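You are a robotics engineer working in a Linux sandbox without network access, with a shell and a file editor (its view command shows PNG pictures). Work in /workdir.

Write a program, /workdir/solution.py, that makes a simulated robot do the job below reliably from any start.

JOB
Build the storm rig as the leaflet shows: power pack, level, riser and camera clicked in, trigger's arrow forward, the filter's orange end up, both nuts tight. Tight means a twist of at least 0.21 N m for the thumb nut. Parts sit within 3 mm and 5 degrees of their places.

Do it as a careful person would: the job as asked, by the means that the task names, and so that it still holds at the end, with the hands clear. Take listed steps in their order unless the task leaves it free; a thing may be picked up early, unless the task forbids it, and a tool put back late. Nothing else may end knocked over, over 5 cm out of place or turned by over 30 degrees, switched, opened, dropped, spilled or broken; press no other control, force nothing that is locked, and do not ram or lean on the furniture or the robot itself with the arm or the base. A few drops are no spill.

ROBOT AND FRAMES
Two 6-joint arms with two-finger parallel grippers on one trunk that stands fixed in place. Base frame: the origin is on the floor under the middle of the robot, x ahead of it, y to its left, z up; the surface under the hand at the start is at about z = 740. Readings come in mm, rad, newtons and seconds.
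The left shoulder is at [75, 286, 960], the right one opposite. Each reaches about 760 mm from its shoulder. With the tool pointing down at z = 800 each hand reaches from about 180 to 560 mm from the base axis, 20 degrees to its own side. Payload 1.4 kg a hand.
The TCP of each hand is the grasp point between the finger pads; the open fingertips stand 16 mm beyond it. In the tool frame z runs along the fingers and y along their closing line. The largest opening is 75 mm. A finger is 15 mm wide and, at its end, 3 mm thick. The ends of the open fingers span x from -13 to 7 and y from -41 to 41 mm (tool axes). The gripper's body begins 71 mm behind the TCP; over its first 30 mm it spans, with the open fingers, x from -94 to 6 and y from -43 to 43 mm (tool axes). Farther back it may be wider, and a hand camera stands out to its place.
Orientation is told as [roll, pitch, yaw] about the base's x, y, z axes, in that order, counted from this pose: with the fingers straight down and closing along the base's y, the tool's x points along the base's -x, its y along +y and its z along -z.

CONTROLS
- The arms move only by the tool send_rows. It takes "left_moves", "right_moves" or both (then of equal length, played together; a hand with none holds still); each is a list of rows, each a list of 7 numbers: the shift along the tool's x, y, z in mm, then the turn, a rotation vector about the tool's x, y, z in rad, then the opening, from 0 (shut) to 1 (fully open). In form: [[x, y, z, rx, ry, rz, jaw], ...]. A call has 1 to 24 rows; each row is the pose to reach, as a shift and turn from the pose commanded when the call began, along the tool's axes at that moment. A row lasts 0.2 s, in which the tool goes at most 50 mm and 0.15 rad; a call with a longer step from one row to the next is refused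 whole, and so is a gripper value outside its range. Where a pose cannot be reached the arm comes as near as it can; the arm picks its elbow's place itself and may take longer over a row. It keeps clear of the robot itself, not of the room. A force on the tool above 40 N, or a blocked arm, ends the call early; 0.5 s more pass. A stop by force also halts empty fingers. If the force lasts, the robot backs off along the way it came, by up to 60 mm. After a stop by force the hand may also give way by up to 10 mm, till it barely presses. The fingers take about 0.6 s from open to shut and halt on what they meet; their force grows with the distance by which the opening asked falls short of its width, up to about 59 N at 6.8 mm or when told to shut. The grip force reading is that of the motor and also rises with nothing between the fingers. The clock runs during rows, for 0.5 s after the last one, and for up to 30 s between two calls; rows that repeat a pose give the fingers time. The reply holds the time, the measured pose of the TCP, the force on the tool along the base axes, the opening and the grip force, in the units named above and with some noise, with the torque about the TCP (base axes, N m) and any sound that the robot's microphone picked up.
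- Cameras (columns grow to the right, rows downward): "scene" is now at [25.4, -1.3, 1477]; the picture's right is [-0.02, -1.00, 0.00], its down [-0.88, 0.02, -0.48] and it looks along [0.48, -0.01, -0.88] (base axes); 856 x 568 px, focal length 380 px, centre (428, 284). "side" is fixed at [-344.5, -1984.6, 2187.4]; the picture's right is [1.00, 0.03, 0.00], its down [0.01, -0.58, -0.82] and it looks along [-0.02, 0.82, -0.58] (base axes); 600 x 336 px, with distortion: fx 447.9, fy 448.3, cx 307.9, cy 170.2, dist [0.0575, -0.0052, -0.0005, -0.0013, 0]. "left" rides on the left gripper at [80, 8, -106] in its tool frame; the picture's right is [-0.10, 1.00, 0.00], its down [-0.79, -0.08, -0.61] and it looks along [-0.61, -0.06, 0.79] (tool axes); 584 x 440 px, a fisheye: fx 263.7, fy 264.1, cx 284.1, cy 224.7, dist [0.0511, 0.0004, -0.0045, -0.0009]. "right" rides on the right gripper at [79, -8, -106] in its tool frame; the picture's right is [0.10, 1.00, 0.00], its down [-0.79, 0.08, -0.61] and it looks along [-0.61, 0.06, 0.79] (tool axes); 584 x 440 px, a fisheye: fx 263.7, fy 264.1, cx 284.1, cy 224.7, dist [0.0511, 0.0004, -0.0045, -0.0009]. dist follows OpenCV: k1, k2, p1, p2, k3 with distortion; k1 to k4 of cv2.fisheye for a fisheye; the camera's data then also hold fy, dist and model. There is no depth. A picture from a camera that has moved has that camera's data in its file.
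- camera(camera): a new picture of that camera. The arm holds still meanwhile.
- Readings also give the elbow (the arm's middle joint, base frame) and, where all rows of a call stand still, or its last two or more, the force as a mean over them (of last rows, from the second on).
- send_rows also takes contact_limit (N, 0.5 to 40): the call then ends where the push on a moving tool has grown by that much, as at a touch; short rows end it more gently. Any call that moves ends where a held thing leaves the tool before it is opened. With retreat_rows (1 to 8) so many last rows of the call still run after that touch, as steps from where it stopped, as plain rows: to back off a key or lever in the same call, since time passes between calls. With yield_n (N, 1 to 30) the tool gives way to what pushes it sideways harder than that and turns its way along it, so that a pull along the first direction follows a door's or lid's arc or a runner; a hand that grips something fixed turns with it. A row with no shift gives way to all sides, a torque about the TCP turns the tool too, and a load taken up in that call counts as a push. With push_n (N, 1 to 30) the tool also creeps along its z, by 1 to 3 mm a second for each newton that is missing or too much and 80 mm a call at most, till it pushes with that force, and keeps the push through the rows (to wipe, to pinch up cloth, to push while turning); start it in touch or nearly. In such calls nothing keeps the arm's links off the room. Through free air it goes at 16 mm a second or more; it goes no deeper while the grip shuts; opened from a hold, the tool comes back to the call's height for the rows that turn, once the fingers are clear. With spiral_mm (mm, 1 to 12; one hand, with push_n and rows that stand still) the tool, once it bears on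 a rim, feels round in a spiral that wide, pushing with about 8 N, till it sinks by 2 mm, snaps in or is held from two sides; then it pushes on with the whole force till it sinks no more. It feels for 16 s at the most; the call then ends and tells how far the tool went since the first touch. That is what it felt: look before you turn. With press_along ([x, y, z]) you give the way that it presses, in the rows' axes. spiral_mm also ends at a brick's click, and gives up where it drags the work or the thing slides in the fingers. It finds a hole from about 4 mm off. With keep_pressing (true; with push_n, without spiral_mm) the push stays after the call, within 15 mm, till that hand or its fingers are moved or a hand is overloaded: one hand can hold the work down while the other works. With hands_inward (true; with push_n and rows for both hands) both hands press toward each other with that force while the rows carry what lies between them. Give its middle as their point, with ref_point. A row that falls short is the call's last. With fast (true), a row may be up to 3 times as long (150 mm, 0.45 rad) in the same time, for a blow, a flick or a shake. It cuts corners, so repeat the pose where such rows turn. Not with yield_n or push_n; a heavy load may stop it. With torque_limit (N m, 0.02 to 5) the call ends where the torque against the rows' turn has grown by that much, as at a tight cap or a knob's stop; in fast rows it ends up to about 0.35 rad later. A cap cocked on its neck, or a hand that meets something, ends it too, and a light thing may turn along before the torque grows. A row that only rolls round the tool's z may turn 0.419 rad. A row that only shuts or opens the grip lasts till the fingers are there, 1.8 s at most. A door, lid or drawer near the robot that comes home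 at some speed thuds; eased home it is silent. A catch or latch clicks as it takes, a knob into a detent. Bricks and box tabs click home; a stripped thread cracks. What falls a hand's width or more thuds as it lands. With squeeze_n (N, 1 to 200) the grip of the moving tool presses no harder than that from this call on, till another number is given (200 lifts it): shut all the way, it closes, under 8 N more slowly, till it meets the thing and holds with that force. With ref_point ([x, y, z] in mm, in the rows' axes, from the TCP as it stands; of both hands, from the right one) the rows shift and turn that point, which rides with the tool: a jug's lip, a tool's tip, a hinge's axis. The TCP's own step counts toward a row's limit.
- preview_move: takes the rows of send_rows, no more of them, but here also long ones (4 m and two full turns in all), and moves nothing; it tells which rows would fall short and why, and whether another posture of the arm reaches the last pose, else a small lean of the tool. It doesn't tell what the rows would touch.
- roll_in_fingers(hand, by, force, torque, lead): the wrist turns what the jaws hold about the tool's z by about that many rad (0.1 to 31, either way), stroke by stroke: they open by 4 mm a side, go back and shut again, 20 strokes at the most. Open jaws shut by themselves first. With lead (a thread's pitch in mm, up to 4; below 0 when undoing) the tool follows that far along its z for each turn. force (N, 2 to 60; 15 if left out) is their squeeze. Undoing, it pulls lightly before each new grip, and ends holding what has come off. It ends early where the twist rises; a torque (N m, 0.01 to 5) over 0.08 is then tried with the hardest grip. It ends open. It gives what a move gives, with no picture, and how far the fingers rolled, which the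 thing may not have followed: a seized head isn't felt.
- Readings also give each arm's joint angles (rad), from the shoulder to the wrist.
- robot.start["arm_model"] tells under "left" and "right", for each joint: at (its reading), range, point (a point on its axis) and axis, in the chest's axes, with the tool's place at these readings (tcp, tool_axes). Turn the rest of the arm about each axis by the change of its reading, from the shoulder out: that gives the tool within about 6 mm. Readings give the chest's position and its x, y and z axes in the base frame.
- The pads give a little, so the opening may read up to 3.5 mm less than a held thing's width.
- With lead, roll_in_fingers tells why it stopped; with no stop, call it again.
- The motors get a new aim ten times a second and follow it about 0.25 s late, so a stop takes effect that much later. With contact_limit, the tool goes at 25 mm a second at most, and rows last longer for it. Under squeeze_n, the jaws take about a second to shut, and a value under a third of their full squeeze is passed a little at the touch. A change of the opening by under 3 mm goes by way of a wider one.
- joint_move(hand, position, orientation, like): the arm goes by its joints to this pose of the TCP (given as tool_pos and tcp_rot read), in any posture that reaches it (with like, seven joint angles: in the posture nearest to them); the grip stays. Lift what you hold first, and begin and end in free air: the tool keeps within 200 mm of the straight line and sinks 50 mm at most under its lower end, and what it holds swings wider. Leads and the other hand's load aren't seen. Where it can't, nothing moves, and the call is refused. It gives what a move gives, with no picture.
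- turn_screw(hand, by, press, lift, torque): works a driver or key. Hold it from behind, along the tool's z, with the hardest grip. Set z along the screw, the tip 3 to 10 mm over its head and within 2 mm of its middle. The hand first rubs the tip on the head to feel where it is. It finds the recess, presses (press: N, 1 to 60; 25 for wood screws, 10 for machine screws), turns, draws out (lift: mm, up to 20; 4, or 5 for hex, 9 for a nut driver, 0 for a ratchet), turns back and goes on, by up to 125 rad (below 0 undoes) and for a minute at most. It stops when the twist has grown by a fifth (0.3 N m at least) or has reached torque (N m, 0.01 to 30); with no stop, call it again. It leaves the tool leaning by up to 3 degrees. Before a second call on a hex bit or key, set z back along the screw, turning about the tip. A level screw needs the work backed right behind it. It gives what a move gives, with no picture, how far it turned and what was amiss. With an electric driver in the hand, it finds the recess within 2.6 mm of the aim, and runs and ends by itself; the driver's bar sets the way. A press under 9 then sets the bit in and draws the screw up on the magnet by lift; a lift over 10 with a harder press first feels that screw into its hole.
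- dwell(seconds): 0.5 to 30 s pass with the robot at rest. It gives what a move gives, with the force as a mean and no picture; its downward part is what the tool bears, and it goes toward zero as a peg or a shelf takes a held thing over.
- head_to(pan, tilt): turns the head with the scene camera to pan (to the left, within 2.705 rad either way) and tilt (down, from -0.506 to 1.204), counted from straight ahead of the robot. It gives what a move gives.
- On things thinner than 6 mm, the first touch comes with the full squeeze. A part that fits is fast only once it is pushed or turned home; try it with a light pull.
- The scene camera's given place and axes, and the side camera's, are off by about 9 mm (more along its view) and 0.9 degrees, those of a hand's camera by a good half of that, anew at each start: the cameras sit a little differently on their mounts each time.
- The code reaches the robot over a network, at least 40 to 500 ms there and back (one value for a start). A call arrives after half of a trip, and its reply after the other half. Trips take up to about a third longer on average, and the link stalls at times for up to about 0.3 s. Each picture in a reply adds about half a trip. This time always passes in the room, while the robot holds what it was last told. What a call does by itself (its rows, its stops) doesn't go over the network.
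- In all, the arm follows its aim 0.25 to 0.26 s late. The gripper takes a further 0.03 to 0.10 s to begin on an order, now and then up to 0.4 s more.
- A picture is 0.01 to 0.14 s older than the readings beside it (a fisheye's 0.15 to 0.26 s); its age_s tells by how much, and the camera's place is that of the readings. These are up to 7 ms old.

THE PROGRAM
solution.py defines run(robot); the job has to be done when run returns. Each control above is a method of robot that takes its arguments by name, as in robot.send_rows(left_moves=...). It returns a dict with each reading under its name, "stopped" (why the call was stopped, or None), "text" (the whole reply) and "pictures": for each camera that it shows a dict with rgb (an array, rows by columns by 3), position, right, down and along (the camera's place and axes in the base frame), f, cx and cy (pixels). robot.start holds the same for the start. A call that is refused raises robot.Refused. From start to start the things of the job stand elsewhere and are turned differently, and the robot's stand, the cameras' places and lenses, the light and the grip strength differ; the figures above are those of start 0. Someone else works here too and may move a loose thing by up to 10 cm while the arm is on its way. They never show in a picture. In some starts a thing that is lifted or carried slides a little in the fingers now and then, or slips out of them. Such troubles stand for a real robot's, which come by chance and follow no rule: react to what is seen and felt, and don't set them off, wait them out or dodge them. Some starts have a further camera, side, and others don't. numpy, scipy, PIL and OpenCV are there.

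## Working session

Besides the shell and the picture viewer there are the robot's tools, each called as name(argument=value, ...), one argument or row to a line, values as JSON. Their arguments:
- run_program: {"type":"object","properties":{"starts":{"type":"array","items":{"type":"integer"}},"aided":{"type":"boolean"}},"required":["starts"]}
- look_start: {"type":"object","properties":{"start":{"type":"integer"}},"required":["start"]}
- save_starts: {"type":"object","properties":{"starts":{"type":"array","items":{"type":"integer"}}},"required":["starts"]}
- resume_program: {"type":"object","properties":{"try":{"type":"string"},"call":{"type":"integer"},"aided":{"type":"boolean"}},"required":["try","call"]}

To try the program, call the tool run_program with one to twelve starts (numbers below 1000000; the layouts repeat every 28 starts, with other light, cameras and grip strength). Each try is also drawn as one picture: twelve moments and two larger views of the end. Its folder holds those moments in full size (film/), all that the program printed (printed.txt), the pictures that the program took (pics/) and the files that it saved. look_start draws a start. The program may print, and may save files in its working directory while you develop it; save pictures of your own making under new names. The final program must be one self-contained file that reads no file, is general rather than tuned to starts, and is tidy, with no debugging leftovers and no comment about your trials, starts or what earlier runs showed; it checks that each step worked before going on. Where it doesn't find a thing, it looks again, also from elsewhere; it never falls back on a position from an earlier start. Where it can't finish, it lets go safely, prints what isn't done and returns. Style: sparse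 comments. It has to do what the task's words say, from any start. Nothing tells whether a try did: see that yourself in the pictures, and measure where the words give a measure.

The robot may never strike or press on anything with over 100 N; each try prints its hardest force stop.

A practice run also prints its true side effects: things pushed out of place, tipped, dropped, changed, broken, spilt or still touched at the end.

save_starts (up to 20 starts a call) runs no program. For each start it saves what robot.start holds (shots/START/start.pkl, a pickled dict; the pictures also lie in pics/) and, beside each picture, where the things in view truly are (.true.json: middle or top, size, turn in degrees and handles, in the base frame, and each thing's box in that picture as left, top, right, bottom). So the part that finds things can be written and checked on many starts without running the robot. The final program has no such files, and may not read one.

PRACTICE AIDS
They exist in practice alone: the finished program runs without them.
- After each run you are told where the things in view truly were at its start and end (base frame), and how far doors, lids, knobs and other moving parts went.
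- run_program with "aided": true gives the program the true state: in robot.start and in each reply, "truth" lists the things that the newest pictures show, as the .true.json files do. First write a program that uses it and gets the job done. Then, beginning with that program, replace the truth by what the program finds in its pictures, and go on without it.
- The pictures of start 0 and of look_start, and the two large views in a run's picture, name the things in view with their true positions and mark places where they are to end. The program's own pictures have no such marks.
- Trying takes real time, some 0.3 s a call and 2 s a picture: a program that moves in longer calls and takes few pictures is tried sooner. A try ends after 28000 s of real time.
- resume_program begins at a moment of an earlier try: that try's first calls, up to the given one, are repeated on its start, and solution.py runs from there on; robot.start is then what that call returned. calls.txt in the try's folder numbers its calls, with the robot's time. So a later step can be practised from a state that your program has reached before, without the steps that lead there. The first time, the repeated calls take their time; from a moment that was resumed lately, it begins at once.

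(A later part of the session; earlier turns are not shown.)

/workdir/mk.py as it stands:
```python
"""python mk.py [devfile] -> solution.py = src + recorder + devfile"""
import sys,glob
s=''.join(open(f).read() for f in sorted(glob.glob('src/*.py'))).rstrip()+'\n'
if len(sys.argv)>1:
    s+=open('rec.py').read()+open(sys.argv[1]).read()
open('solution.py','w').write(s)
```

```bash
cd /workdir && cat src/h_eyes.py src/i_hands.py
```

```text
# ---------------------------------------------------------------- seeing

Fit = namedtuple('Fit', 'M prior spread info merit')
# What gives a thing away: a colour, the heights at which it shows, and the width of that patch.
CUES = {PLATE: (YELLOW, [9], 200), ROOF: (SLATE, [3], 190), LEAFLET: (PAPER, [90, 130, 170], 250),
        RISER: (BLUE, [35], 50), NUT: (RED, [10], 28), LEVEL: (LIME, [18], 18), TRIGGER: (ORANGE, [20], 36),
        FILTER_STAND: (AMBER, [85, 95], 40), CAMERA: (BLACK, [35], 100), POST_STAND: (STEEL, [40, 70, 100, 130], 14),
        PACK: (BLACK, [22], 50), WEIGHT: (GREY, [10], 48), HOLDER: (GREY, [10, 25, 45, 65], 50)}
KIT = [*CUES, WEIGHT, NUT]
IN_STANDS = {FILTER_STAND: [(DARK_FILTER, pose((0, -20.5, 5)) @ spin(0, 0.03)), (TALL_FILTER, pose((0, 20.5, 5)) @ spin(0, 0.03))],
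             POST_STAND: [(POST, pose((-35, 0, 5))), (POST, pose((35, 0, 5)))]}
MERITS = (0.62, 0.48)
UPRIGHT = np.array([0.15, 0.002, 0.002])


def on_table(shift, turn):
    return np.r_[shift, shift, UPRIGHT, turn]


class Eyes:
    """Keeps track of the arms and of the things on the table."""

    def __init__(self, robot):
        self.robot, self.belief, self.rng = robot, Belief(), np.random.default_rng(0)
        self.arms = [Arm(self.belief, name) for name in ('left', 'right')]
        self.neck = Frame(self.belief, np.eye(4), np.zeros(6))
        self.head = Frame(self.belief, np.eye(4), [6, 6, 9, 0.012, 0.012, 0.012], self.neck)
        self.sounds, self.whites, self.table = [], {}, np.array([[200.0, -600], [750, 350]])
        self.take(robot.start)
        for arm in self.arms:
            arm.mount = inv(arm.told(arm.q)) @ told_pose(robot.start['pictures'][arm.name])
            arm.camera = Frame(self.belief, arm.mount, [4, 4, 7, 0.007, 0.007, 0.007], arm)
        self.things = [Thing(self.belief, kind) for kind in sorted(KIT, key=KIT.index)]
        self.plate = self.things[0]
        for stand in self.things[:]:
            for kind, local in IN_STANDS.get(stand.kind, ()):
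                self.things.append(Thing(self.belief, kind))
                self.things[-1].reset(stand, local, [1.2, 0.8, 0.4, 0.02, 0.006, 0.015])
                self.things[-1].known = True

    def take(self, reply):
        for arm in self.arms:
            turn = Rotation.from_euler('xyz', reply[arm.name + '_tcp_rot']).as_matrix()
            arm.read(pose(reply[arm.name + '_tool_pos'], turn) @ TOOL_DOWN)
            arm.opening = reply[arm.name + '_grip_width']
        return self.listen(reply)

    def listen(self, reply):
        self.sounds += re.findall(r'\w+', str(reply.get('heard', '')))
        return reply

    def clicked(self):
        return [sound for sound in self.sounds if sound in ('snap', 'pop')][-1:] == ['snap']

    def present(self):
        return [t for t in self.things if all(u.known for u in self.things if t.rides_on(u))]

    def riders(self, thing):
        return [t for t in self.things if t.rides_on(thing) and t.known or t is thing]

    # -- pictures

    def picture(self, arm=None):
        name = arm.name if arm else 'scene'
        return self.view(self.listen(self.robot.camera(camera=name))['pictures'][name], arm)

    def view(self, picture, arm=None):
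        if arm:
            arm.read(told_pose(picture) @ inv(arm.mount))
        else:
            self.neck.local = told_pose(picture)
        view = View(picture, arm.camera if arm else self.head)
        for other in self.arms:
            if other is not arm:
                hand = hand_balls(other.opening)
                for T, balls in zip(other.kin.frames(other.q), (UPPER_BALLS, FOREARM_BALLS, WRIST_BALLS, hand)):
                    view.block(apply(T, balls[:, :3]), balls[:, 3] + 3)
        spots = grid(*(np.linspace(40, n - 40, 34) for n in view.size))
        ground = self.ground(view, spots)
        bare = view.shows(spots) & (ground > self.table[0]).all(1) & (ground < self.table[1]).all(1)
        bare &= first_hits(self.scene(view), view.rays(spots))[1] < 0
        self.whites[arm] = view.balance(spots[bare], self.whites.get(arm, 150.0))
        return view

    @staticmethod
    def ground(view, uv):
        eye, rays = view.camera.T[:3, 3], view.rays(uv) @ view.camera.T[:3, :3].T
        return eye[:2] + rays[:, :2] * (TABLE - eye[2]) / np.minimum(rays[:, 2:], -0.01)

    def scene(self, view, apart=()):
        to_camera, arm = inv(view.camera.T), view.camera.parent
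        scene = [(t.shape, to_camera @ t.T) for t in self.present() if t not in apart] + [(SHELF, to_camera)]
        if arm in self.arms:
            own = fingers(FINGER_ROOTS, arm.opening) + ([] if arm in apart else fingers(FINGER_TIPS, arm.opening))
            scene += [(shape, to_camera @ arm.T @ L) for shape, L in own + [(GRIPPER_BODY, np.eye(4))]]
        return scene

    def match(self, view, thing):
        riders = self.riders(thing)
        return Match(view, [(t.shape, inv(thing.T) @ t.T) for t in riders], self.scene(view, riders))

    # -- following what is known

    def fit(self, match, M, spread, turns=None):
        """The best fit near M. `turns` are tried about the subject's z on top of its doubt."""
        size, J = match.size(M), match.pixel_rates(M)[1]
        loose = np.sqrt(np.diag(J @ spread @ J.T).max() + size ** 2 * np.diag(spread)[3:].max())
        starts = [(M, M)]
        if turns is not None or loose > 2:
            pace = np.clip(3.5 / size, 0.06, 0.2)
            count = int(min(2.5 * np.sqrt(spread[5, 5]), 0.5) / pace)
            found = sorted(match.search(M, spread, np.arange(-count, count + 1) * pace if turns is None else turns),
                           key=lambda item: -item[0])
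            starts = []
            for score, N in found:
                if score > 0.7 * found[0][0] and all(gap(N, other)[1] > 0.5 for other, _ in starts):
                    starts.append((N, M if turns is None else pose(M[:3, 3], N[:3, :3])))
        fits = []
        for N, prior in starts[:4]:
            reach = np.clip(min(2.5 * loose, size / 6), 3, 9)
            N, share, info = match.refine(N, prior, spread, np.geomspace(reach, 2, 3 + (reach > 5)))
            fits.append(Fit(N, prior, spread, info, share * np.sqrt(match.colours(N)[1])))
        return max(fits, key=lambda fit: fit.merit, default=Fit(M, M, spread, np.zeros((6, 6)), 0.0))

    def accept(self, view, frame, fit):
        after = np.linalg.inv(np.linalg.inv(fit.spread) + fit.info)
        self.belief.correct(self.belief.relation(frame, view.camera), fit.spread, untwist(inv(fit.prior) @ fit.M), after)

    def expected(self, view, frame):
        M = inv(view.camera.T) @ frame.T
        blur = norm(M[:3, 3]) / view.f[0]
        noise = np.r_[np.full(3, 0.1 + 0.25 * blur), np.full(3, 0.002 + 0.002 * blur)]
        return M, self.belief.spread(frame, view.camera) + np.diag(noise ** 2)

    def see_fingers(self, view, arm):
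        match = Match(view, fingers(FINGER_TIPS, arm.opening), self.scene(view, [arm]))
        M, spread = self.expected(view, arm)
        fit = self.fit(match, M, spread)
        if fit.merit > 0.5:
            self.accept(view, arm, fit)

    def track(self, view, thing, learn=True, least=0.45):
        """True if the thing shows where it is expected, False if it should but doesn't, None if it is out of sight."""
        match, (M, spread) = self.match(view, thing), self.expected(view, thing)
        in_sight = match.colours(M)[0]
        if in_sight < 0.15:
            return None
        fit = self.fit(match, M, spread)
        shift = untwist(inv(M) @ fit.M)
        surprise = shift @ np.linalg.solve(spread, shift)
        if fit.merit > least and surprise < (40 if fit.merit < 0.7 else 80):
            if learn:
                self.accept(view, thing, fit)
            return True
        return False if in_sight > 0.6 else None

    def middle(self, thing):
        return apply(thing.T, thing.shape.middle)

    def loose(self):
        return [t for t in self.things if t.known and t.parent is None]

    def look(self, arm, *subjects):
        """Follows what a hand's camera shows, the subjects each by itself. Gives the view and what was seen."""
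        view, seen = self.picture(arm), {}
        away = {t: norm(self.middle(t) - view.camera.T[:3, 3]) for t in self.loose() if t.kind is not LEAFLET}
        if not arm.held:
            self.see_fingers(view, arm)
        near = sorted((t for t in away if away[t] < 330 + 2 * t.shape.reach), key=lambda t: away[t] / t.shape.reach)
        racked = [t for t in self.things if t.parent in near and t.parent.kind in IN_STANDS]
        for thing in dict.fromkeys([*near, *racked, *subjects]):
            seen[thing] = self.track(view, thing)
        for thing in near:
            in_sight = self.match(view, thing).colours(inv(view.camera.T) @ thing.T)[0]
            if seen[thing] is False and any(seen.values()) or not thing.examined and in_sight > 0.7 and away[thing] < 340:
                seen[thing] = self.examine(view, thing, seen[thing])
        return view, seen

    def examine(self, view, thing, seen):
        """Makes sure which way round a thing stands, and looks for it near by if it has been moved."""
        if thing.examined and not thing.kind.grips:
            return None
        match, spot = self.match(view, thing), self.middle(thing)[:2]
        merit = self.fit(match, *self.expected(view, thing)).merit if seen else 0.0
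        if not (seen and thing.kind.round):
            seen = self.find(view, thing, max(merit + 0.04, 0.55), [spot], 4) or seen
        if not seen:
            spots = [other for other in self.likely_spots(view, thing, 8) if norm(other - spot) < 160]
            seen = any(self.find(view, thing, least, spots) for least in MERITS)
        if not seen and norm(self.middle(thing) - view.camera.T[:3, 3]) < 340:
            thing.not_at.append(spot)
            thing.lose()
        thing.examined = seen
        return seen

    # -- finding things

    def unexplained(self, view, apart=()):
        """A mask of the pixels that show the table's top or something on it that is not accounted for."""
        uv = grid(*(np.arange(1.5, n, 4) for n in view.size))
        rays = view.rays(uv)
        free = (first_hits(self.scene(view, apart), rays, -0.5)[1] < 0) & view.shows(uv)
        return cv2.resize(np.float32(free.reshape(len(np.unique(uv[:, 0])), -1).T), tuple(view.size)) > 0.9

    def likely_spots(self, view, thing, count):
        """Places on the table where the thing's telling colour shows and nothing known accounts for it."""
        colour, heights, width = CUES[thing.kind]
        xs, ys = (np.arange(a, b, 5.0) for a, b in zip(*self.table + ((-15,), (15,))))
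        uv = view.pixel(grid(heights, xs, ys)[:, [1, 2, 0]] + TABLE * EZ)
        tones = view.sample(uv, view.tones)
        sign = np.max([likeness(tones, tone(np.multiply(colour[:3], shade))) for shade in (1, colour[3])], 0)
        sign *= np.clip(norm(tones - tone(np.ones(3))) / 0.15 - 0.5, 0, 1)
        free = view.sample(uv, np.float32(self.unexplained(view, self.riders(thing))))
        if np.ptp(colour[:3]) < 0.05:
            ground = self.ground(view, uv)
            free *= ((ground > self.table[0] + 10) & (ground < self.table[1] - 10)).all(1)
        sign, free = (cv2.GaussianBlur(v.reshape(len(heights), len(xs), -1).mean(0), (0, 0), width / 16)
                      for v in (sign * free, free))
        sign /= 0.2 + 0.8 * free
        if view.camera is not self.head:
            sign *= np.hypot(xs[:, None] - view.camera.T[0, 3], ys - view.camera.T[1, 3]) < 420
        spots = []
        while len(spots) < count and sign.max() > 0.08:
            i, j = np.unravel_index(sign.argmax(), sign.shape)
            spots.append((xs[i], ys[j]))
            cv2.circle(sign, (int(j), int(i)), int(5 + width / 10), 0, -1)
        return spots

    def scan(self, view, thing, spot, shift):
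        """The best fit of the thing standing about `spot`, turned any way."""
        match = self.match(view, thing)
        M = inv(view.camera.T) @ standing(*spot, 0) @ pose(-match.middle * (1, 1, 0))
        seen = adjoint(inv(view.camera.T @ M)) @ view.camera.jacobian()
        spread = seen @ self.belief.P @ seen.T + np.diag(np.square([shift, shift, 0.6, 0.006, 0.006, 0.15]))
        count = 1 if thing.kind.round else int(2 * PI / np.clip(6 / match.size(M), 0.13, 0.26)) + 1
        return self.fit(match, M, spread, np.arange(count) * 2 * PI / count)

    def find(self, view, thing, merit, spots=None, shift=None):
        shift = shift or 4 + thing.shape.reach / 7
        spots = self.likely_spots(view, thing, 5) if spots is None else spots
        best = None
        for spot in spots:
            fit = self.scan(view, thing, spot, shift)
            in_sight = self.match(view, thing).colours(fit.M)[0]
            place = apply(view.camera.T @ fit.M, thing.shape.middle)[:2]
            if fit.merit < 0.7 and any(norm(place - wrong) < 20 for wrong in thing.not_at):
                continue
            if in_sight > 0.35 and fit.merit * (0.7 + 0.3 * in_sight) > merit:
                best, merit = fit, fit.merit * (0.7 + 0.3 * in_sight)
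            if merit > 0.8:
                break
        if best is None:
            return False
        T = view.camera.T @ best.M
        thing.reset(None, standing(T[0, 3], T[1, 3], yaw_of(T)), on_table(40, 0.3))
        thing.known = True
        M, spread = self.expected(view, thing)
        match = self.match(view, thing)
        N, _, info = match.refine(best.M, M, spread, (2,))
        self.accept(view, thing, Fit(N, M, spread, info, merit))
        return True

    def outline_table(self, view):
        """Finds the rectangle that takes in the most of the table's colour and the least of any other."""
        xs, ys = np.arange(120, 1050, 8.0), np.arange(-1000, 800, 8.0)
        uv = view.pixel(grid(xs, ys, [TABLE]))
        off = np.abs(view.sample(uv, cv2.blur(view.tones, (3, 3))) - tone(np.ones(3)))
        gain = ((off < (0.6, 0.2, 0.2)).all(1) - 0.5) * view.sample(uv, np.float32(self.unexplained(view)))
        gain, spans = gain.reshape(len(xs), -1), [slice(None), slice(None)]
        for axis in (1, 0, 1, 0):
            total = np.cumsum(gain[spans[0]].sum(0) + 0.1 if axis else gain[:, spans[1]].sum(1) + 0.1)
            last = (total - np.minimum.accumulate(total)).argmax()
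            spans[axis] = slice(total[:last + 1].argmin(), last + 1)
        if len(xs[spans[0]]) > 30 and len(ys[spans[1]]) > 60:
            self.table = np.array([xs[spans[0]][[0, -1]], ys[spans[1]][[0, -1]]]).T

    def find_missing(self, view, merits=MERITS):
        for merit in merits:
            for thing in self.things:
                if not thing.known and self.find(view, thing, merit):
                    thing.examined = False
                    if thing.kind is LEAFLET and view.camera is self.head:
                        self.outline_table(view)

    def survey(self):
        """Checks every thing with the head camera and looks for those that are missing."""
        view = self.picture()
        if not self.plate.known:
            self.outline_table(view)
        for thing in self.loose():
            if (thing.kind.grips or not thing.examined) and self.track(view, thing, learn=False) is False:
                self.find(view, thing, MERITS[0])
                thing.examined = False
        self.find_missing(view)
        return view


# ---------------------------------------------------------------- moving

PARKED = np.array([-1.5, -0.1, 1.8, 1.3, 1.57, 0])
ROW_MM, ROW_RAD, ROWS = 44.0, 0.13, 24


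def paced(start, poses, limits):
    """Picks rows from closely spaced poses, so that the hand starts and stops gently and keeps to the limits."""
    shift, turn = gap(np.vstack([start[None], poses[:-1]]), poses)
    steps = np.maximum(shift, turn * ROW_MM / ROW_RAD)
    gone = np.cumsum(steps)
    limits = np.minimum(limits, np.sqrt(36 + 18 * np.minimum(gone, gone[-1] - gone)))
    rows, spent = [], 0.0
    for i, cost in enumerate(steps / limits):
        if spent + cost > 1 and i:
            rows.append(poses[i - 1])
            spent = 0.0
        spent += cost
    return np.array(rows + [poses[-1]])


class Hands(Eyes):
    def other(self, arm):
        return self.arms[arm is self.arms[0]]

    def layout(self, base=None):
        """The things that no hand holds, with their doubt against `base` or the plate."""
        free = [t for t in self.present() if not any(t.rides_on(arm) for arm in self.arms)]
        return {t: (t.T, min(t.doubt(base or self.plate), 20)) for t in free}

    def command(self, name, **arguments):
        try:
            return self.take(getattr(self.robot, name)(**arguments))
        except self.robot.Refused as refusal:
            raise Setback(f'a move was refused: {refusal}')

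    def play(self, arm, rows, **options):
        """Sends rows: poses in the tool's axes."""
        arm.aim = arm.aim @ rows[-1]
        rows = [[*row.tolist(), float(arm.jaw / FULL_OPENING)] for row in untwist(np.asarray(rows))]
        reply = self.command('send_rows', **{arm.name + '_moves': rows}, **options)
        if arm.held and not arm.holds():
            part, arm.held, arm.jaw = arm.held, None, FULL_OPENING
            part.lose()
            arm.bear(0)
            raise Setback(f'the {part.kind.name} slipped out of the fingers')
        return reply

    def follow(self, arm, q, limits=ROW_MM, **options):
        """Runs along closely spaced joint readings. Gives the reply of a call that was stopped, else None."""
        poses = paced(arm.told(arm.q), arm.told(q), limits)
        poses = np.vstack([poses, poses[[-1, -1]]])
        for part in np.array_split(poses, -(-len(poses) // ROWS)):
            reply = self.play(arm, inv(arm.told(arm.q)) @ part, **options)
            if reply['stopped']:
                return reply
            shift, turn = gap(arm.told(arm.q), part[-1])
            if shift > 25 or turn > 0.15:
                raise Setback(f'the {arm.name} arm fell short of its way')
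        return None

    def straight(self, arm, T, speed=ROW_MM, **options):
        shift, turn = gap(arm.T, T)
        q = arm.kin.joints(line(arm.T, T, int(max(shift, 300 * turn)) + 1))
        if joint_room(q[-1]) < -0.01:
            raise Setback(f'the {arm.name} arm cannot reach there')
        return self.follow(arm, q, speed, **options)

    def reach(self, arm, T, within=0.6, speed=ROW_MM, **options):
        """Goes straight to T and takes up what the soft joints leave."""
        for _ in range(4):
            shift, turn = gap(arm.T, T)
            if max(shift, 120 * turn) < within:
                break
            if self.straight(arm, T, speed, **options):
                raise Setback(f'the {arm.name} hand met something on its way')

    def travel(self, arm, q):
        """Goes to joint readings, if it can at a height where nothing that has been moved can be in the way."""
        load = apply(inv(arm.T) @ arm.held.T, arm.held.shape.skin) if arm.held else ()
        for floor in (TABLE + 95, TABLE):
            found = route(arm, q, max(arm.opening, arm.jaw), self.layout(), load, self.other(arm), self.rng, floor)
            if found:
                if self.follow(arm, found[0], np.clip(1.1 * found[1], 10, ROW_MM)):
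                    raise Setback(f'the {arm.name} arm was stopped on its way')
                return
        raise NoWay(f'there is no free way for the {arm.name} arm')

    def park(self, arm):
        if np.abs(arm.q - PARKED).max() > 0.1:
            self.travel(arm, PARKED)

    def go(self, arm, T):
        self.park(self.other(arm))
        self.travel(arm, arm.kin.joints(T))

    def set_jaw(self, arm, opening, **options):
        arm.jaw = opening
        return self.play(arm, [np.eye(4)], **options)

    def swing_clear(self):
        """Lifts both hands over anything that may stand on the table and swings them aside."""
        for arm in self.arms:
            high = np.clip(arm.q - (0, 0.22, 0, 0, 0, 0), *(LIMITS + (0.05, -0.05)).T)
            q = np.vstack([joint_line(arm, arm.q, high, 4.0)[1:], joint_line(arm, high, PARKED, 4.0)[1:]])
            if self.follow(arm, q):
                raise Setback(f'the {arm.name} arm met something on its way')

    def viewpoints(self, arm, point, distances, count=160):
        """Joint readings at which the hand's camera has a free view of a point."""
        heading = np.arctan2(point[1] + 300 * arm.side, point[0] - 60)
        yaw, tilt, across, up, distance = self.rng.uniform([-1.1, -0.15, -0.4, 0.15, distances[0]],
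                                                           [1.1, 0.75, 0.4, 0.5, distances[1]], (count, 5)).T
        cameras = spin(2, heading + yaw) @ spin(1, -tilt) @ TOOL_DOWN @ arm.camera.local
        rays = (cameras[:, :3, :3] @ unit(np.c_[across, -up, np.ones(count)])[..., None])[..., 0]
        cameras[:, :3, 3] = point - distance[:, None] * rays
        q = arm.kin.joints(cameras @ inv(arm.camera.local))
        q = q[joint_room(q) > 0.15]
        if len(q):
            things, table, own = clearance(arm, q, FULL_OPENING, self.layout())
            q = q[(things > 22) & (table > 45) & (own > 10)]
        return q
```

```bash
cd /workdir && cat src/c_parts.py src/f_belief.py; cat tmp/mo.sh; cat tmp/x_main.py
```

```text
# ---------------------------------------------------------------- the kit

# Colours of level faces against the table's, and how bright upright faces are against level ones.
BLACK, SHINY_BLACK, HOLE = (0.26, 0.26, 0.26, 0.62), (0.3, 0.26, 0.18, 0.6), (0.13, 0.12, 0.12, 1)
GREY, SCREEN, SLATE = (0.5, 0.51, 0.53, 0.62), (0.5, 0.52, 0.52, 0.62), (0.55, 0.64, 0.7, 0.7)
SILVER, BRASSY, STEEL = (0.88, 0.87, 0.85, 0.77), (1.0, 0.9, 0.6, 0.7), (0.72, 0.71, 0.71, 1)
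WHITE, PAPER, CLEAR = (1.1, 1.09, 1.05, 0.85), (1.25, 1.22, 1.18, 1), (0.85, 0.82, 0.78, 1)
YELLOW, ORANGE, AMBER = (1.13, 0.91, 0.3, 0.65), (1.25, 0.66, 0.34, 0.56), (0.66, 0.3, 0.14, 1)
RED, DARK_RED, LIME = (1.0, 0.36, 0.33, 0.6), (0.29, 0.05, 0.04, 1), (1.1, 1.22, 0.48, 0.7)
GREEN, BLUE, MIRROR = (0.46, 0.82, 0.55, 0.6), (0.35, 0.54, 0.79, 0.61), (0.88, 0.88, 0.88, 0.93)
ALONG_Y, ALONG_X = (0, PI), (PI / 2, -PI / 2)
TILTS = np.radians([-25, -12, 0, 10, 20, 30, 38, 44, 50, 60, 70, 80])


@dataclass(eq=False)
class Grip:
    """The tool's pose in a part's frame. Only a fine grip serves to put the part into its seat."""
    T: np.ndarray
    width: float
    fine: bool
    cost: float


def grip(point, closings, width, cost=0.0, tilts=TILTS):
    """Ways to take a part with the fingertips at `point`. A cost of 3 or more means: for shifting it only."""
    closing, tilt = grid(closings, tilts).T
    T = pose(point) @ spin(2, closing) @ spin(0, PI) @ spin(2, PI) @ spin(1, -tilt) @ pose((0, 0, -8))
    return [Grip(t, width, cost < 3, cost + a * a * (1 if a > 0 else 3)) for t, a in zip(T, tilt)]


def shows_foot(grip):
    x, _, z = inv(grip.T)[:3, 3] - (80, 0, -106)
    return x < 0.04 * z


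class Kind:
    """A sort of thing. Its grips are given but for its symmetry.

    turns: how many turns about z leave it the same (0: round); entry: where it begins to enter its seat;
    lift: how high it comes free; drop: how far over its seat the fingers have to leave it;
    top: where fingertips can press it home; clicks: whether it has to click in.
    """

    def __init__(self, name, solids, turns=1, grips=(), entry=0.0, lift=10.0, drop=0.0, mass=0.05, top=None,
                 clicks=False):
        self.name, self.shape, self.mass, self.top, self.clicks = name, Shape(solids), mass, top, clicks
        self.grips = [replace(g, cost=g.cost + 2 * (not shows_foot(g))) for g in grips]
        self.lift, self.drop = lift, drop
        self.entry = entry * EZ if np.isscalar(entry) else np.array(entry, float)
        self.round, self.period = not turns, 2 * PI / (turns or 24)
        self.twins = spin(2, np.arange(turns or 24) * self.period)


def plate_solids():
    solids = [box(YELLOW, 250, 170, (4, 9)), rod(SHINY_BLACK, 26, (88, -64), (9, 16), bore=18.7)]
    for s in (-1, 1):
        solids += frame(SHINY_BLACK, (97 * s, -20), (17, 17), (23.6, 23.6), (9, 41))
        solids.append(rod(BRASSY, 8, (92 * s, 52), (9, 34.5), fillet=1.3))
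    return (solids + frame(SHINY_BLACK, (0, 58), (73, 41), (77.4, 44.8), (9, 21.8))
            + frame(SHINY_BLACK, (0, -8), (37.4, 47.4), (44.8, 54.8), (9, 22.7)))


def camera_solids():
    return [box(BLACK, 123, (10, 51.5), (8.8, 62.4), 2), box(SILVER, 123, (10, 51.5), (62.4, 78), 1.5),
            rod(BLACK, 58.8, (0, 42), (-50, 8), 1), rod(SILVER, 58.8, (0, 42), (8, 10), 1),
            box(BLACK, 70, (-52, -50), (8, 78)), box(BLACK, (-61.1, -37.9), (-5.7, 14), (11.7, 62.8), 5),
            rod(BLACK, 20, (39.9, 31.8), (78, 83.5)), rod(BLACK, 18, (-32, 33.7), (78, 83.5)),
            rod(RED, 8.8, (-51, 21.7), (78, 81)), box(SILVER, 38, (11, 50.5), (78, 90), top=(30, (18.8, 51.5))),
            box(SILVER, (6, 12), (22.8, 46.6), (90, 96.8)), box(SILVER, (-12, -6), (22.8, 46.6), (90, 96.8)),
            box(SCREEN, (-42.3, 35.2), (50.5, 51.8), (13.9, 58.3)), box(BLACK, 21.8, (48.5, 52), (70.1, 85.7)),
            box(BLACK, 36.5, (-9.7, 44), (0, 8))]


def holder_solids():
    solids = [box(GREY, 84, (3.6, 11.5), (77, 83)), box(PAPER, 24.2, (5, 10.2), (82, 83.1)),
              box(GREY, 82, (-11.4, 3.2), (0, 3.3))]
    for s in (-1, 1):
        solids.append(box(GREY, (38.4 * s, 42 * s), (-11.4, 11.5), (0, 82)))
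        solids += [box(GREY, (x * s, 42 * s), y, (0, 82))
                   for x, y in ((31.1, (8.8, 11.5)), (32.1, (3.6, 6.2)), (32.1, (-5.6, 0.4)), (32.1, (-11.4, -8.6)))]
    return solids


ARROW = [[(-0.05, -15, z), (0.05, -15, z), (6.1, -4.9, z), (-6.1, -4.9, z)] for z in (29, 30.1)]
POST_SOLIDS = [box(STEEL, 16, 16, (0, 186)), rod(SILVER, 8, (0, 0), (186, 204), fillet=1)]

PLATE = Kind('ground plate', plate_solids(), 1,
             grip((0, -8, 20), ALONG_X, 44.8, 3) + grip((0, -8, 20), ALONG_Y, 54.8, 3), lift=0, mass=1.1)
LEVEL = Kind('bubble level', [rod(MIRROR, 25, (0, 0), (7, 18.8), fillet=1), rod(MIRROR, 17.5, (0, 0), (0, 7)),
                              rod(LIME, 21, (0, 0), (18, 18.9))], 0,
             grip((0, 0, 19), [0], 25), entry=7, top=(0, 0, 19), clicks=True)
PACK = Kind('power pack', [box(BLACK, 70.6, 38.4, (1.5, 40), 2), box(BLACK, 71, 39, (0, 1.5)),
                           box(GREEN, 66.6, (-14.3, -8.2), (39, 40.1))], 2,
            grip((0, 0, 30), [0], 38.4) + grip((22, 0, 32), ALONG_Y, 38.4, 3) + grip((0, 0, 32), [PI / 2], 70.6, 4),
            entry=13, mass=0.2, top=(0, 0, 40), clicks=True)
WEIGHT = Kind('round weight', [rod(GREY, 50, (0, 0), (0, 16), fillet=1, bore=10.5),
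                               rod(HOLE, 10.5, (0, 0), (0, 15))], 0,
              grip((0, 0, 11.5), [0], 50) + grip((-4, 0, 14), [0], 50, 3, TILTS[4:9]), entry=25.5, mass=0.25,
              top=(0, 0, 16))
RISER = Kind('camera riser', [box(BLUE, 36.3, 46.3, (0, 39.7)), box(BLUE, 48.1, 66, (39.7, 45)),
                              *frame(BLUE, (0, 0), (38.1, 56.3), (48.1, 66), (45, 52)),
                              box(RED, (23, 28), 28, (40.4, 48.5), 0.8)], 1,
             grip((0, 0, 46), ALONG_Y, 66) + [g for s in (-1, 1) for g in grip((14 * s, 0, 47), ALONG_Y, 66, 3)
                                              + grip((0, 26 * s, 47), [-s * PI / 2], 48.1, 3)],
             entry=13.7, top=(0, 0, 45), clicks=True)
CAMERA = Kind('silver camera', camera_solids(), 1,
              grip((32, 30.7, 66), ALONG_Y, 41.5) + grip((40, 30.7, 64), ALONG_Y, 41.5, 0.5)
              + grip((0, -20, 44), ALONG_X, 58.8, 3) + grip((-28, 30.7, 73), ALONG_Y, 41.5, 3.5), entry=7,
              mass=0.5, top=(0, 30, 96.8), clicks=True)
TRIGGER = Kind('lightning trigger', [box(ORANGE, 34, (-19.7, 22.5), (6, 30), 2.5), prism(BLACK, *ARROW),
                                     rod(BLACK, 13, (0, 18), (-22.4, -19), 1), box(BLACK, 18, (-7.5, 10.5), (0, 2)),
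                                     box(BLACK, 10, (-5, 8), (2, 6))], 1,
               grip((0, 1.4, 20), ALONG_X, 34) + grip((0, 0, 21), ALONG_Y, 45, 3), entry=(0, 22, 0))
HOLDER = Kind('filter holder', holder_solids(), 1,
              grip((0, 7.5, 82), ALONG_Y, 8) + [g for s in (-1, 1) for g in grip((38 * s, 0, 66), ALONG_Y, 23, 3)
                                                + grip((36.6 * s, 0, 62), ALONG_X, 11, 3.5)], entry=75)
DARK_FILTER = Kind('square dark filter', [box(BLACK, 75, 2, (0, 75))], 2,
                   [g for x in (0, -20, 20) for g in grip((x, 0, 71), [0], 2, abs(x) / 20)], entry=79.7, lift=24,
                   drop=22)
TALL_FILTER = Kind('tall graduated filter',
                   [box(colour, 75, 2, z) for colour, z in
                    zip(np.linspace(CLEAR, AMBER, 6), itertools.pairwise((0, 42, 47, 52, 57, 63, 100)))], 2,
                   [g for x in (0, -20, 20) for g in grip((x, 0, 94), [0], 2, abs(x) / 20)], entry=79.7, lift=24)
FILTERS = DARK_FILTER, TALL_FILTER
POST = Kind('roof post', POST_SOLIDS, 4,
            [g for z in (172, 140, 110) for g in grip((0, 0, z), [0], 16, (172 - z) / 200)],
            entry=32, lift=34)
ROOF = Kind('rain roof', [box(SLATE, 230, 160, (0, 3)), box(BLACK, 69, 13.6, (3, 24), 1.5)]
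            + [rod(SILVER, 8.5, (97 * s, 0), (2.5, 3.1)) for s in (-1, 1)], 2,
            grip((0, 0, 15), [0], 13.6) + grip((0, 0, 16), [PI / 2], 69, 2), entry=18)
NUT = Kind('thumb nut', [rod(RED, 30, (0, 0), (4.5, 14), fillet=0.7, bore=8.4), rod(RED, 16, (0, 0), (0, 4.5)),
                         rod(DARK_RED, 8.4, (0, 0), (4.5, 13.7))], 0,
           grip((0, 0, 11), [0], 30, 0, [0]) + grip((0, 0, 11.5), [0], 30, 3), entry=15, drop=6)
FILTER_STAND = Kind('filter stand', [box(WHITE, 111, 64, (0, 5))]
                    + [box(WHITE, 82.8, (17 * s, 24 * s), (5, 21)) for s in (-1, 1)], 2)
POST_STAND = Kind('post stand', [box(WHITE, 115, 37, (0, 5))]
                  + [box(WHITE, (22.6 * s, 47.4 * s), 24.8, (5, 30)) for s in (-1, 1)], 2)
LEAFLET = Kind('leaflet', [prism(PAPER, *[[(x, y + d, z) for x, d in ((-210, 0), (210, 0), (210, 3), (-210, 3))]
                                          for y, z in ((0, 0), (148, 257))])])
SHELF = Shape([box(GREY, (-200, 159), 860, (793, 856))], 50)

# The leaflet's order: part, the step that it sits on (None: the plate), and its place there.
STEPS = [(LEVEL, None, (88, -64, 9)), (PACK, None, (0, 58, 9)),
         (WEIGHT, None, (-92, 52, 9)), (WEIGHT, None, (92, 52, 9)),
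         (RISER, None, (0, -8, 9)), (CAMERA, 4, (0, -17.2, 45)), (TRIGGER, 5, (0, 34, 92)),
         (HOLDER, 5, (0, -58.2, 3)), (DARK_FILTER, 7, (0, 1.9, 3.3)), (TALL_FILTER, 7, (0, -7.1, 3.3)),
         (POST, None, (97, -20, 9)), (POST, None, (-97, -20, 9)), (ROOF, None, (0, -20, 195)),
         (NUT, 12, (97, 0, 3)), (NUT, 12, (-97, 0, 3))]


# ---------------------------------------------------------------- what the robot believes

class Belief:
    """A Kalman filter over the small errors of every frame: arms, cameras and things."""

    def __init__(self):
        self.frames, self.P = [], np.zeros((0, 0))

    def add(self, frame, spread):
        first = len(self.P)
        self.frames.append(frame)
        self.P = block_diag(self.P, np.diag(np.square(spread)))
        return np.arange(first, len(self.P))

    def relation(self, frame, base=None):
        """How the errors move `frame` against `base`, along the frame's own axes."""
        return adjoint(inv(frame.T)) @ (frame.jacobian() - (base.jacobian() if base else 0))

    def spread(self, frame, base=None):
        H = self.relation(frame, base)
        return H @ self.P @ H.T

    def correct(self, H, prior, shift, posterior):
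        """Takes in that the quantity H, expected within `prior`, lies at `shift`, within `posterior`."""
        gain = self.P @ H.T @ np.linalg.inv(prior)
        self.P -= gain @ (prior - posterior) @ gain.T
        self.P = (self.P + self.P.T) / 2
        change = gain @ shift
        for frame in self.frames:
            frame.nudge(change[frame.slot])

    def measure(self, H, miss, noise):
        S, N = H @ self.P @ H.T, np.diag(np.square(noise))
        self.correct(H, S + N, miss, 0 * N)

    def loosen(self, slot, spread, keep=1.0):
        keep = np.broadcast_to(keep, len(slot))
        self.P[slot] *= keep[:, None]
        self.P[:, slot] *= keep
        self.P[slot, slot] += np.square(spread)


class Frame:
    """A pose on a parent frame, or in the room."""

    def __init__(self, belief, local, spread, parent=None):
        self.belief, self.local, self.parent = belief, local, parent
        self.slot = belief.add(self, spread)

    @property
    def T(self):
        return self.parent.T @ self.local if self.parent else self.local

    def jacobian(self):
        J = self.parent.jacobian() if self.parent else np.zeros((6, len(self.belief.P)))
        J[:, self.slot] += adjoint(self.T)
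        return J

    def nudge(self, change):
        self.local = self.local @ twist(change)

    def reset(self, parent, local, spread):
        self.parent, self.local = parent, local
        self.belief.loosen(self.slot, spread, keep=0)

    def hand_over(self, parent, spread):
        H, P = self.belief.relation(self, parent), self.belief.P
        P[self.slot] = H @ P
        P[:, self.slot] = P @ H.T
        self.parent, self.local = parent, inv(parent.T) @ self.T if parent else self.T
        self.belief.loosen(self.slot, spread)

    def rides_on(self, other):
        return self is other or isinstance(self.parent, Frame) and self.parent.rides_on(other) or self.parent is other


class Thing(Frame):
    def __init__(self, belief, kind):
        super().__init__(belief, np.eye(4), np.zeros(6))
        self.kind, self.shape = kind, kind.shape
        self.known = self.examined = False
        self.not_at, self.setbacks = [], Counter()

    def lose(self):
        self.reset(None, standing(*self.T[:2, 3], yaw_of(self.T)), np.zeros(6))
        self.known = False

    def doubt(self, base):
        """By how much its outside may lie off against another frame, in mm."""
        v = np.diag(self.belief.spread(self, base))
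        return 1.5 * np.sqrt(v[:2].max() + (0 if self.kind.round else v[5] * self.shape.hi[:2].max() ** 2))


class Arm:
    def __init__(self, belief, name):
        self.belief, self.name, self.side = belief, name, 1 if name == 'right' else -1
        self.kin = Kinematics(self.side, Kinematics.MEAN)
        self.slot = belief.add(self, Kinematics.SPREAD)
        self.q, self.opening, self.jaw = np.zeros(6), FULL_OPENING, FULL_OPENING
        self.held = self.grip = self.camera = None
        self.aim = np.eye(4)
        self.nudge(0)
        self.grasp = Frame(belief, np.eye(4), np.zeros(6), self)

    def nudge(self, change):
        self.kin = Kinematics(self.side, self.kin.values + change)
        self.T, self.rates = self.kin.frames(self.q)[3], None

    def jacobian(self):
        if self.rates is None:
            others = Kinematics(self.side, self.kin.values + 1e-5 * np.eye(len(self.slot)))
            self.rates = untwist(others.frames(self.q)[3] @ inv(self.T)).T / 1e-5
        J = np.zeros((6, len(self.belief.P)))
        J[:, self.slot] = self.rates
        return J

    def forget(self, part, keep, spread):
        change = np.zeros(len(self.slot))
        change[part] = self.kin.values[part] * (keep - 1)
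        self.belief.loosen(self.slot[part], spread, keep)
        self.nudge(change)

    def read(self, told):
        """Takes a new reading of the tool's pose. The play in a joint changes as the joint turns."""
        q = joint_angles(self.side, told)
        keep, self.q = np.exp(-np.abs(q - self.q) / 0.03), q
        self.forget(Kinematics.SLACK, keep, Kinematics.SPREAD[Kinematics.SLACK] * np.sqrt(1 - keep ** 2))

    def bear(self, mass):
        self.forget(Kinematics.LOAD, 0.0, 0.015 * mass * (Kinematics.SPREAD[Kinematics.SAG] > 0))

    def holds(self):
        width = self.grip.width
        return max(width - (4.5 if self.grip.fine else 7), 0.35) < self.opening < width + (2.5 if self.grip.fine else 8)

    def told(self, q):
        return link_frames(self.side, q)[3]


cd /workdir; a=(); b=(); i=0; for s in "$@"; do if (( i%2 )); then b+=($s); else a+=($s); fi; i=$((i+1)); done
python tmp/mock.py ${a[@]} > tmp/mo_a.txt 2>&1 & python tmp/mock.py ${b[@]} > tmp/mo_b.txt 2>&1; wait; cat tmp/mo_a.txt tmp/mo_b.txt | uniq | cut -c1-260
def main(R): _run(R)
```

```bash
cd /workdir && python mk.py tmp/x_main.py && (nohup bash tmp/mo.sh 0 1 3 4 5 6 8 9 10 11 13 14 15 16 17 18 19 20 21 22 24 25 > tmp/mo_all.txt 2>&1 &) ; sleep 1; cat rec.py
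```

```text
import sys, pickle, time, traceback, base64, zlib, io
np.set_printoptions(precision=1,suppress=True,linewidth=200)
class Rec:
    def __init__(s,robot): s.r=robot; s.start=robot.start; s.Refused=robot.Refused; s.log=[('start',{},s.strip(robot.start),0)]; s.t0=time.process_time(); s.last=robot.start; s.n=0
    def strip(s,r): return {**r,'pictures':{k:{a:b for a,b in p.items() if a!='rgb'} for k,p in r.get('pictures',{}).items()}}
    def __getattr__(s,name):
        def f(**kw):
            try: r=getattr(s.r,name)(**kw)
            except s.Refused as e: s.log.append((name,kw,{'refused':str(e)},time.process_time()-s.t0)); raise
            s.n+=1; s.log.append((name,kw,s.strip(r),time.process_time()-s.t0)); s.last={**s.last,**r}; return r
        return f
    def note(s,*a): s.log.append(('note',{},tuple(list(x) if isinstance(x,list) else x for x in a),time.process_time()-s.t0))
_run=run
def run(robot):
    R=Rec(robot); globals()['print']=lambda *a:R.note('PRINT',*a)
    try: main(R)
    except Exception: R.note('CRASH',traceback.format_exc()[-900:] if not isinstance(sys.exc_info()[1],Setback) else sys.exc_info()[1].args)
    finally:
        del globals()['print']; pickle.dump(R.log,open('calls.pkl','wb'))
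        print('cpu %.0f calls %d'%(time.process_time()-R.t0,R.n),[str(l[2])[:200] for l in R.log if l[0]=='note' and l[2][0] not in('mark','state')][-1:])
KINDS={k.name:k for k in (PLATE,LEVEL,PACK,WEIGHT,RISER,CAMERA,TRIGGER,HOLDER,DARK_FILTER,TALL_FILTER,POST,ROOF,NUT)}
ALLK={**KINDS,**{k.name:k for k in (FILTER_STAND,POST_STAND,LEAFLET)}}
class _P(pickle.Pickler):
    def persistent_id(s,o):
        if isinstance(o,Kind): return 'K'+o.name
        if isinstance(o,Shape): return 'S'+[n for n,k in ALLK.items() if k.shape is o][0]
        if type(o).__name__ in('Rec','Still','Mock'): return 'R'
        if isinstance(o,type) and o.__name__ in ('Builder','Belief','Arm','Frame','Thing','Kinematics','Grip','Way'): return 'C'+o.__name__
def freeze(E):
    f=io.BytesIO(); _P(f).dump(E); return zlib.compress(f.getvalue())
def thaw(b,R=None):
    u=pickle.Unpickler.__new__(_U); u.__init__(io.BytesIO(zlib.decompress(b))); u.R=R; return u.load()
class _U(pickle.Unpickler):
    def persistent_load(s,p): return s.R if p=='R' else ALLK[p[1:]] if p[0]=='K' else ALLK[p[1:]].shape if p[0]=='S' else globals()[p[1:]]
Arm.aim=np.eye(4)
def _short(t): return t.kind.name.split()[-1][:4] if isinstance(t,Thing) else 'F'
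if not hasattr(Eyes,'note'):
    Eyes.note=lambda s,*a: s.robot.note(*a) if hasattr(s.robot,'note') else None
    _fit0,_track0,_look0,_find0,_pic0=Eyes.fit,Eyes.track,Eyes.look,Eyes.find,Eyes.picture
    TR=[]
    def _fit(s,m,M,S,turns=None):
        f=_fit0(s,m,M,S,turns); sh=untwist(inv(M)@f.M); s.lastfit=f'{f.merit:.2f}/{sh@np.linalg.solve(S,sh):.0f}'; return f
    def _track(s,v,t,*a,**k):
        s.lastfit=''; x=_track0(s,v,t,*a,**k)
        if s.lastfit: TR.append({True:'',False:'!',None:'?'}[x]+_short(t)+s.lastfit)
        return x
    def _find(s,v,t,*a,**k):
        T=t.T; was=t.known; x=_find0(s,v,t,*a,**k)
        if x and was: TR.append(f'FOUND {_short(t)} {norm(T[:3,3]-t.T[:3,3]):.0f}mm {np.degrees(gap(T,t.T)[1]):.0f}deg')
        elif not was: TR.append(('+' if x else '-')+_short(t))
        return x
    def _pic(s,arm=None):
        if isinstance(s.robot,Rec): s.note('state',freeze(s))
        return _pic0(s,arm)
    def _wrap(f,tag):
        def g(s,*a):
            TR.clear(); x=f(s,*a); s.note(tag,' '.join(TR)); return x
        return g
    Eyes.fit,Eyes.track,Eyes.find,Eyes.picture=_fit,_track,_find,_pic
    Eyes.look,Eyes.survey=_wrap(Eyes.look,'look'),_wrap(Eyes.survey,'survey')
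    _do0=Builder.do_step
    def _do(s,step):
        if isinstance(s.robot,Rec): s.note('mark',step,s.robot.n,freeze(s))
        return _do0(s,step)
    Builder.do_step=_do
    Skills.see_held=_wrap(Skills.see_held,'held')
def from_truth(E,truth,sd=6):
    T={}
    for t in truth: T.setdefault(t['name'],[]).append(t)
    for th in E.things:
        k=th.kind
        if k in IN_STANDS:
            ms=[t for kk,_ in IN_STANDS[k] for t in T.get(kk.name,[])]
            if ms: th.reset(None,standing(*np.mean([m['centre'][:2] for m in ms],0),-PI/2),on_table(sd,.05)); th.known=True
        elif th.parent is None and T.get(k.name):
            t=T[k.name].pop(); th.reset(None,standing(*t['centre'][:2],np.radians(t['yaw']))@pose(-k.shape.middle*(1,1,0)),on_table(sd,.05)); th.known=True
```

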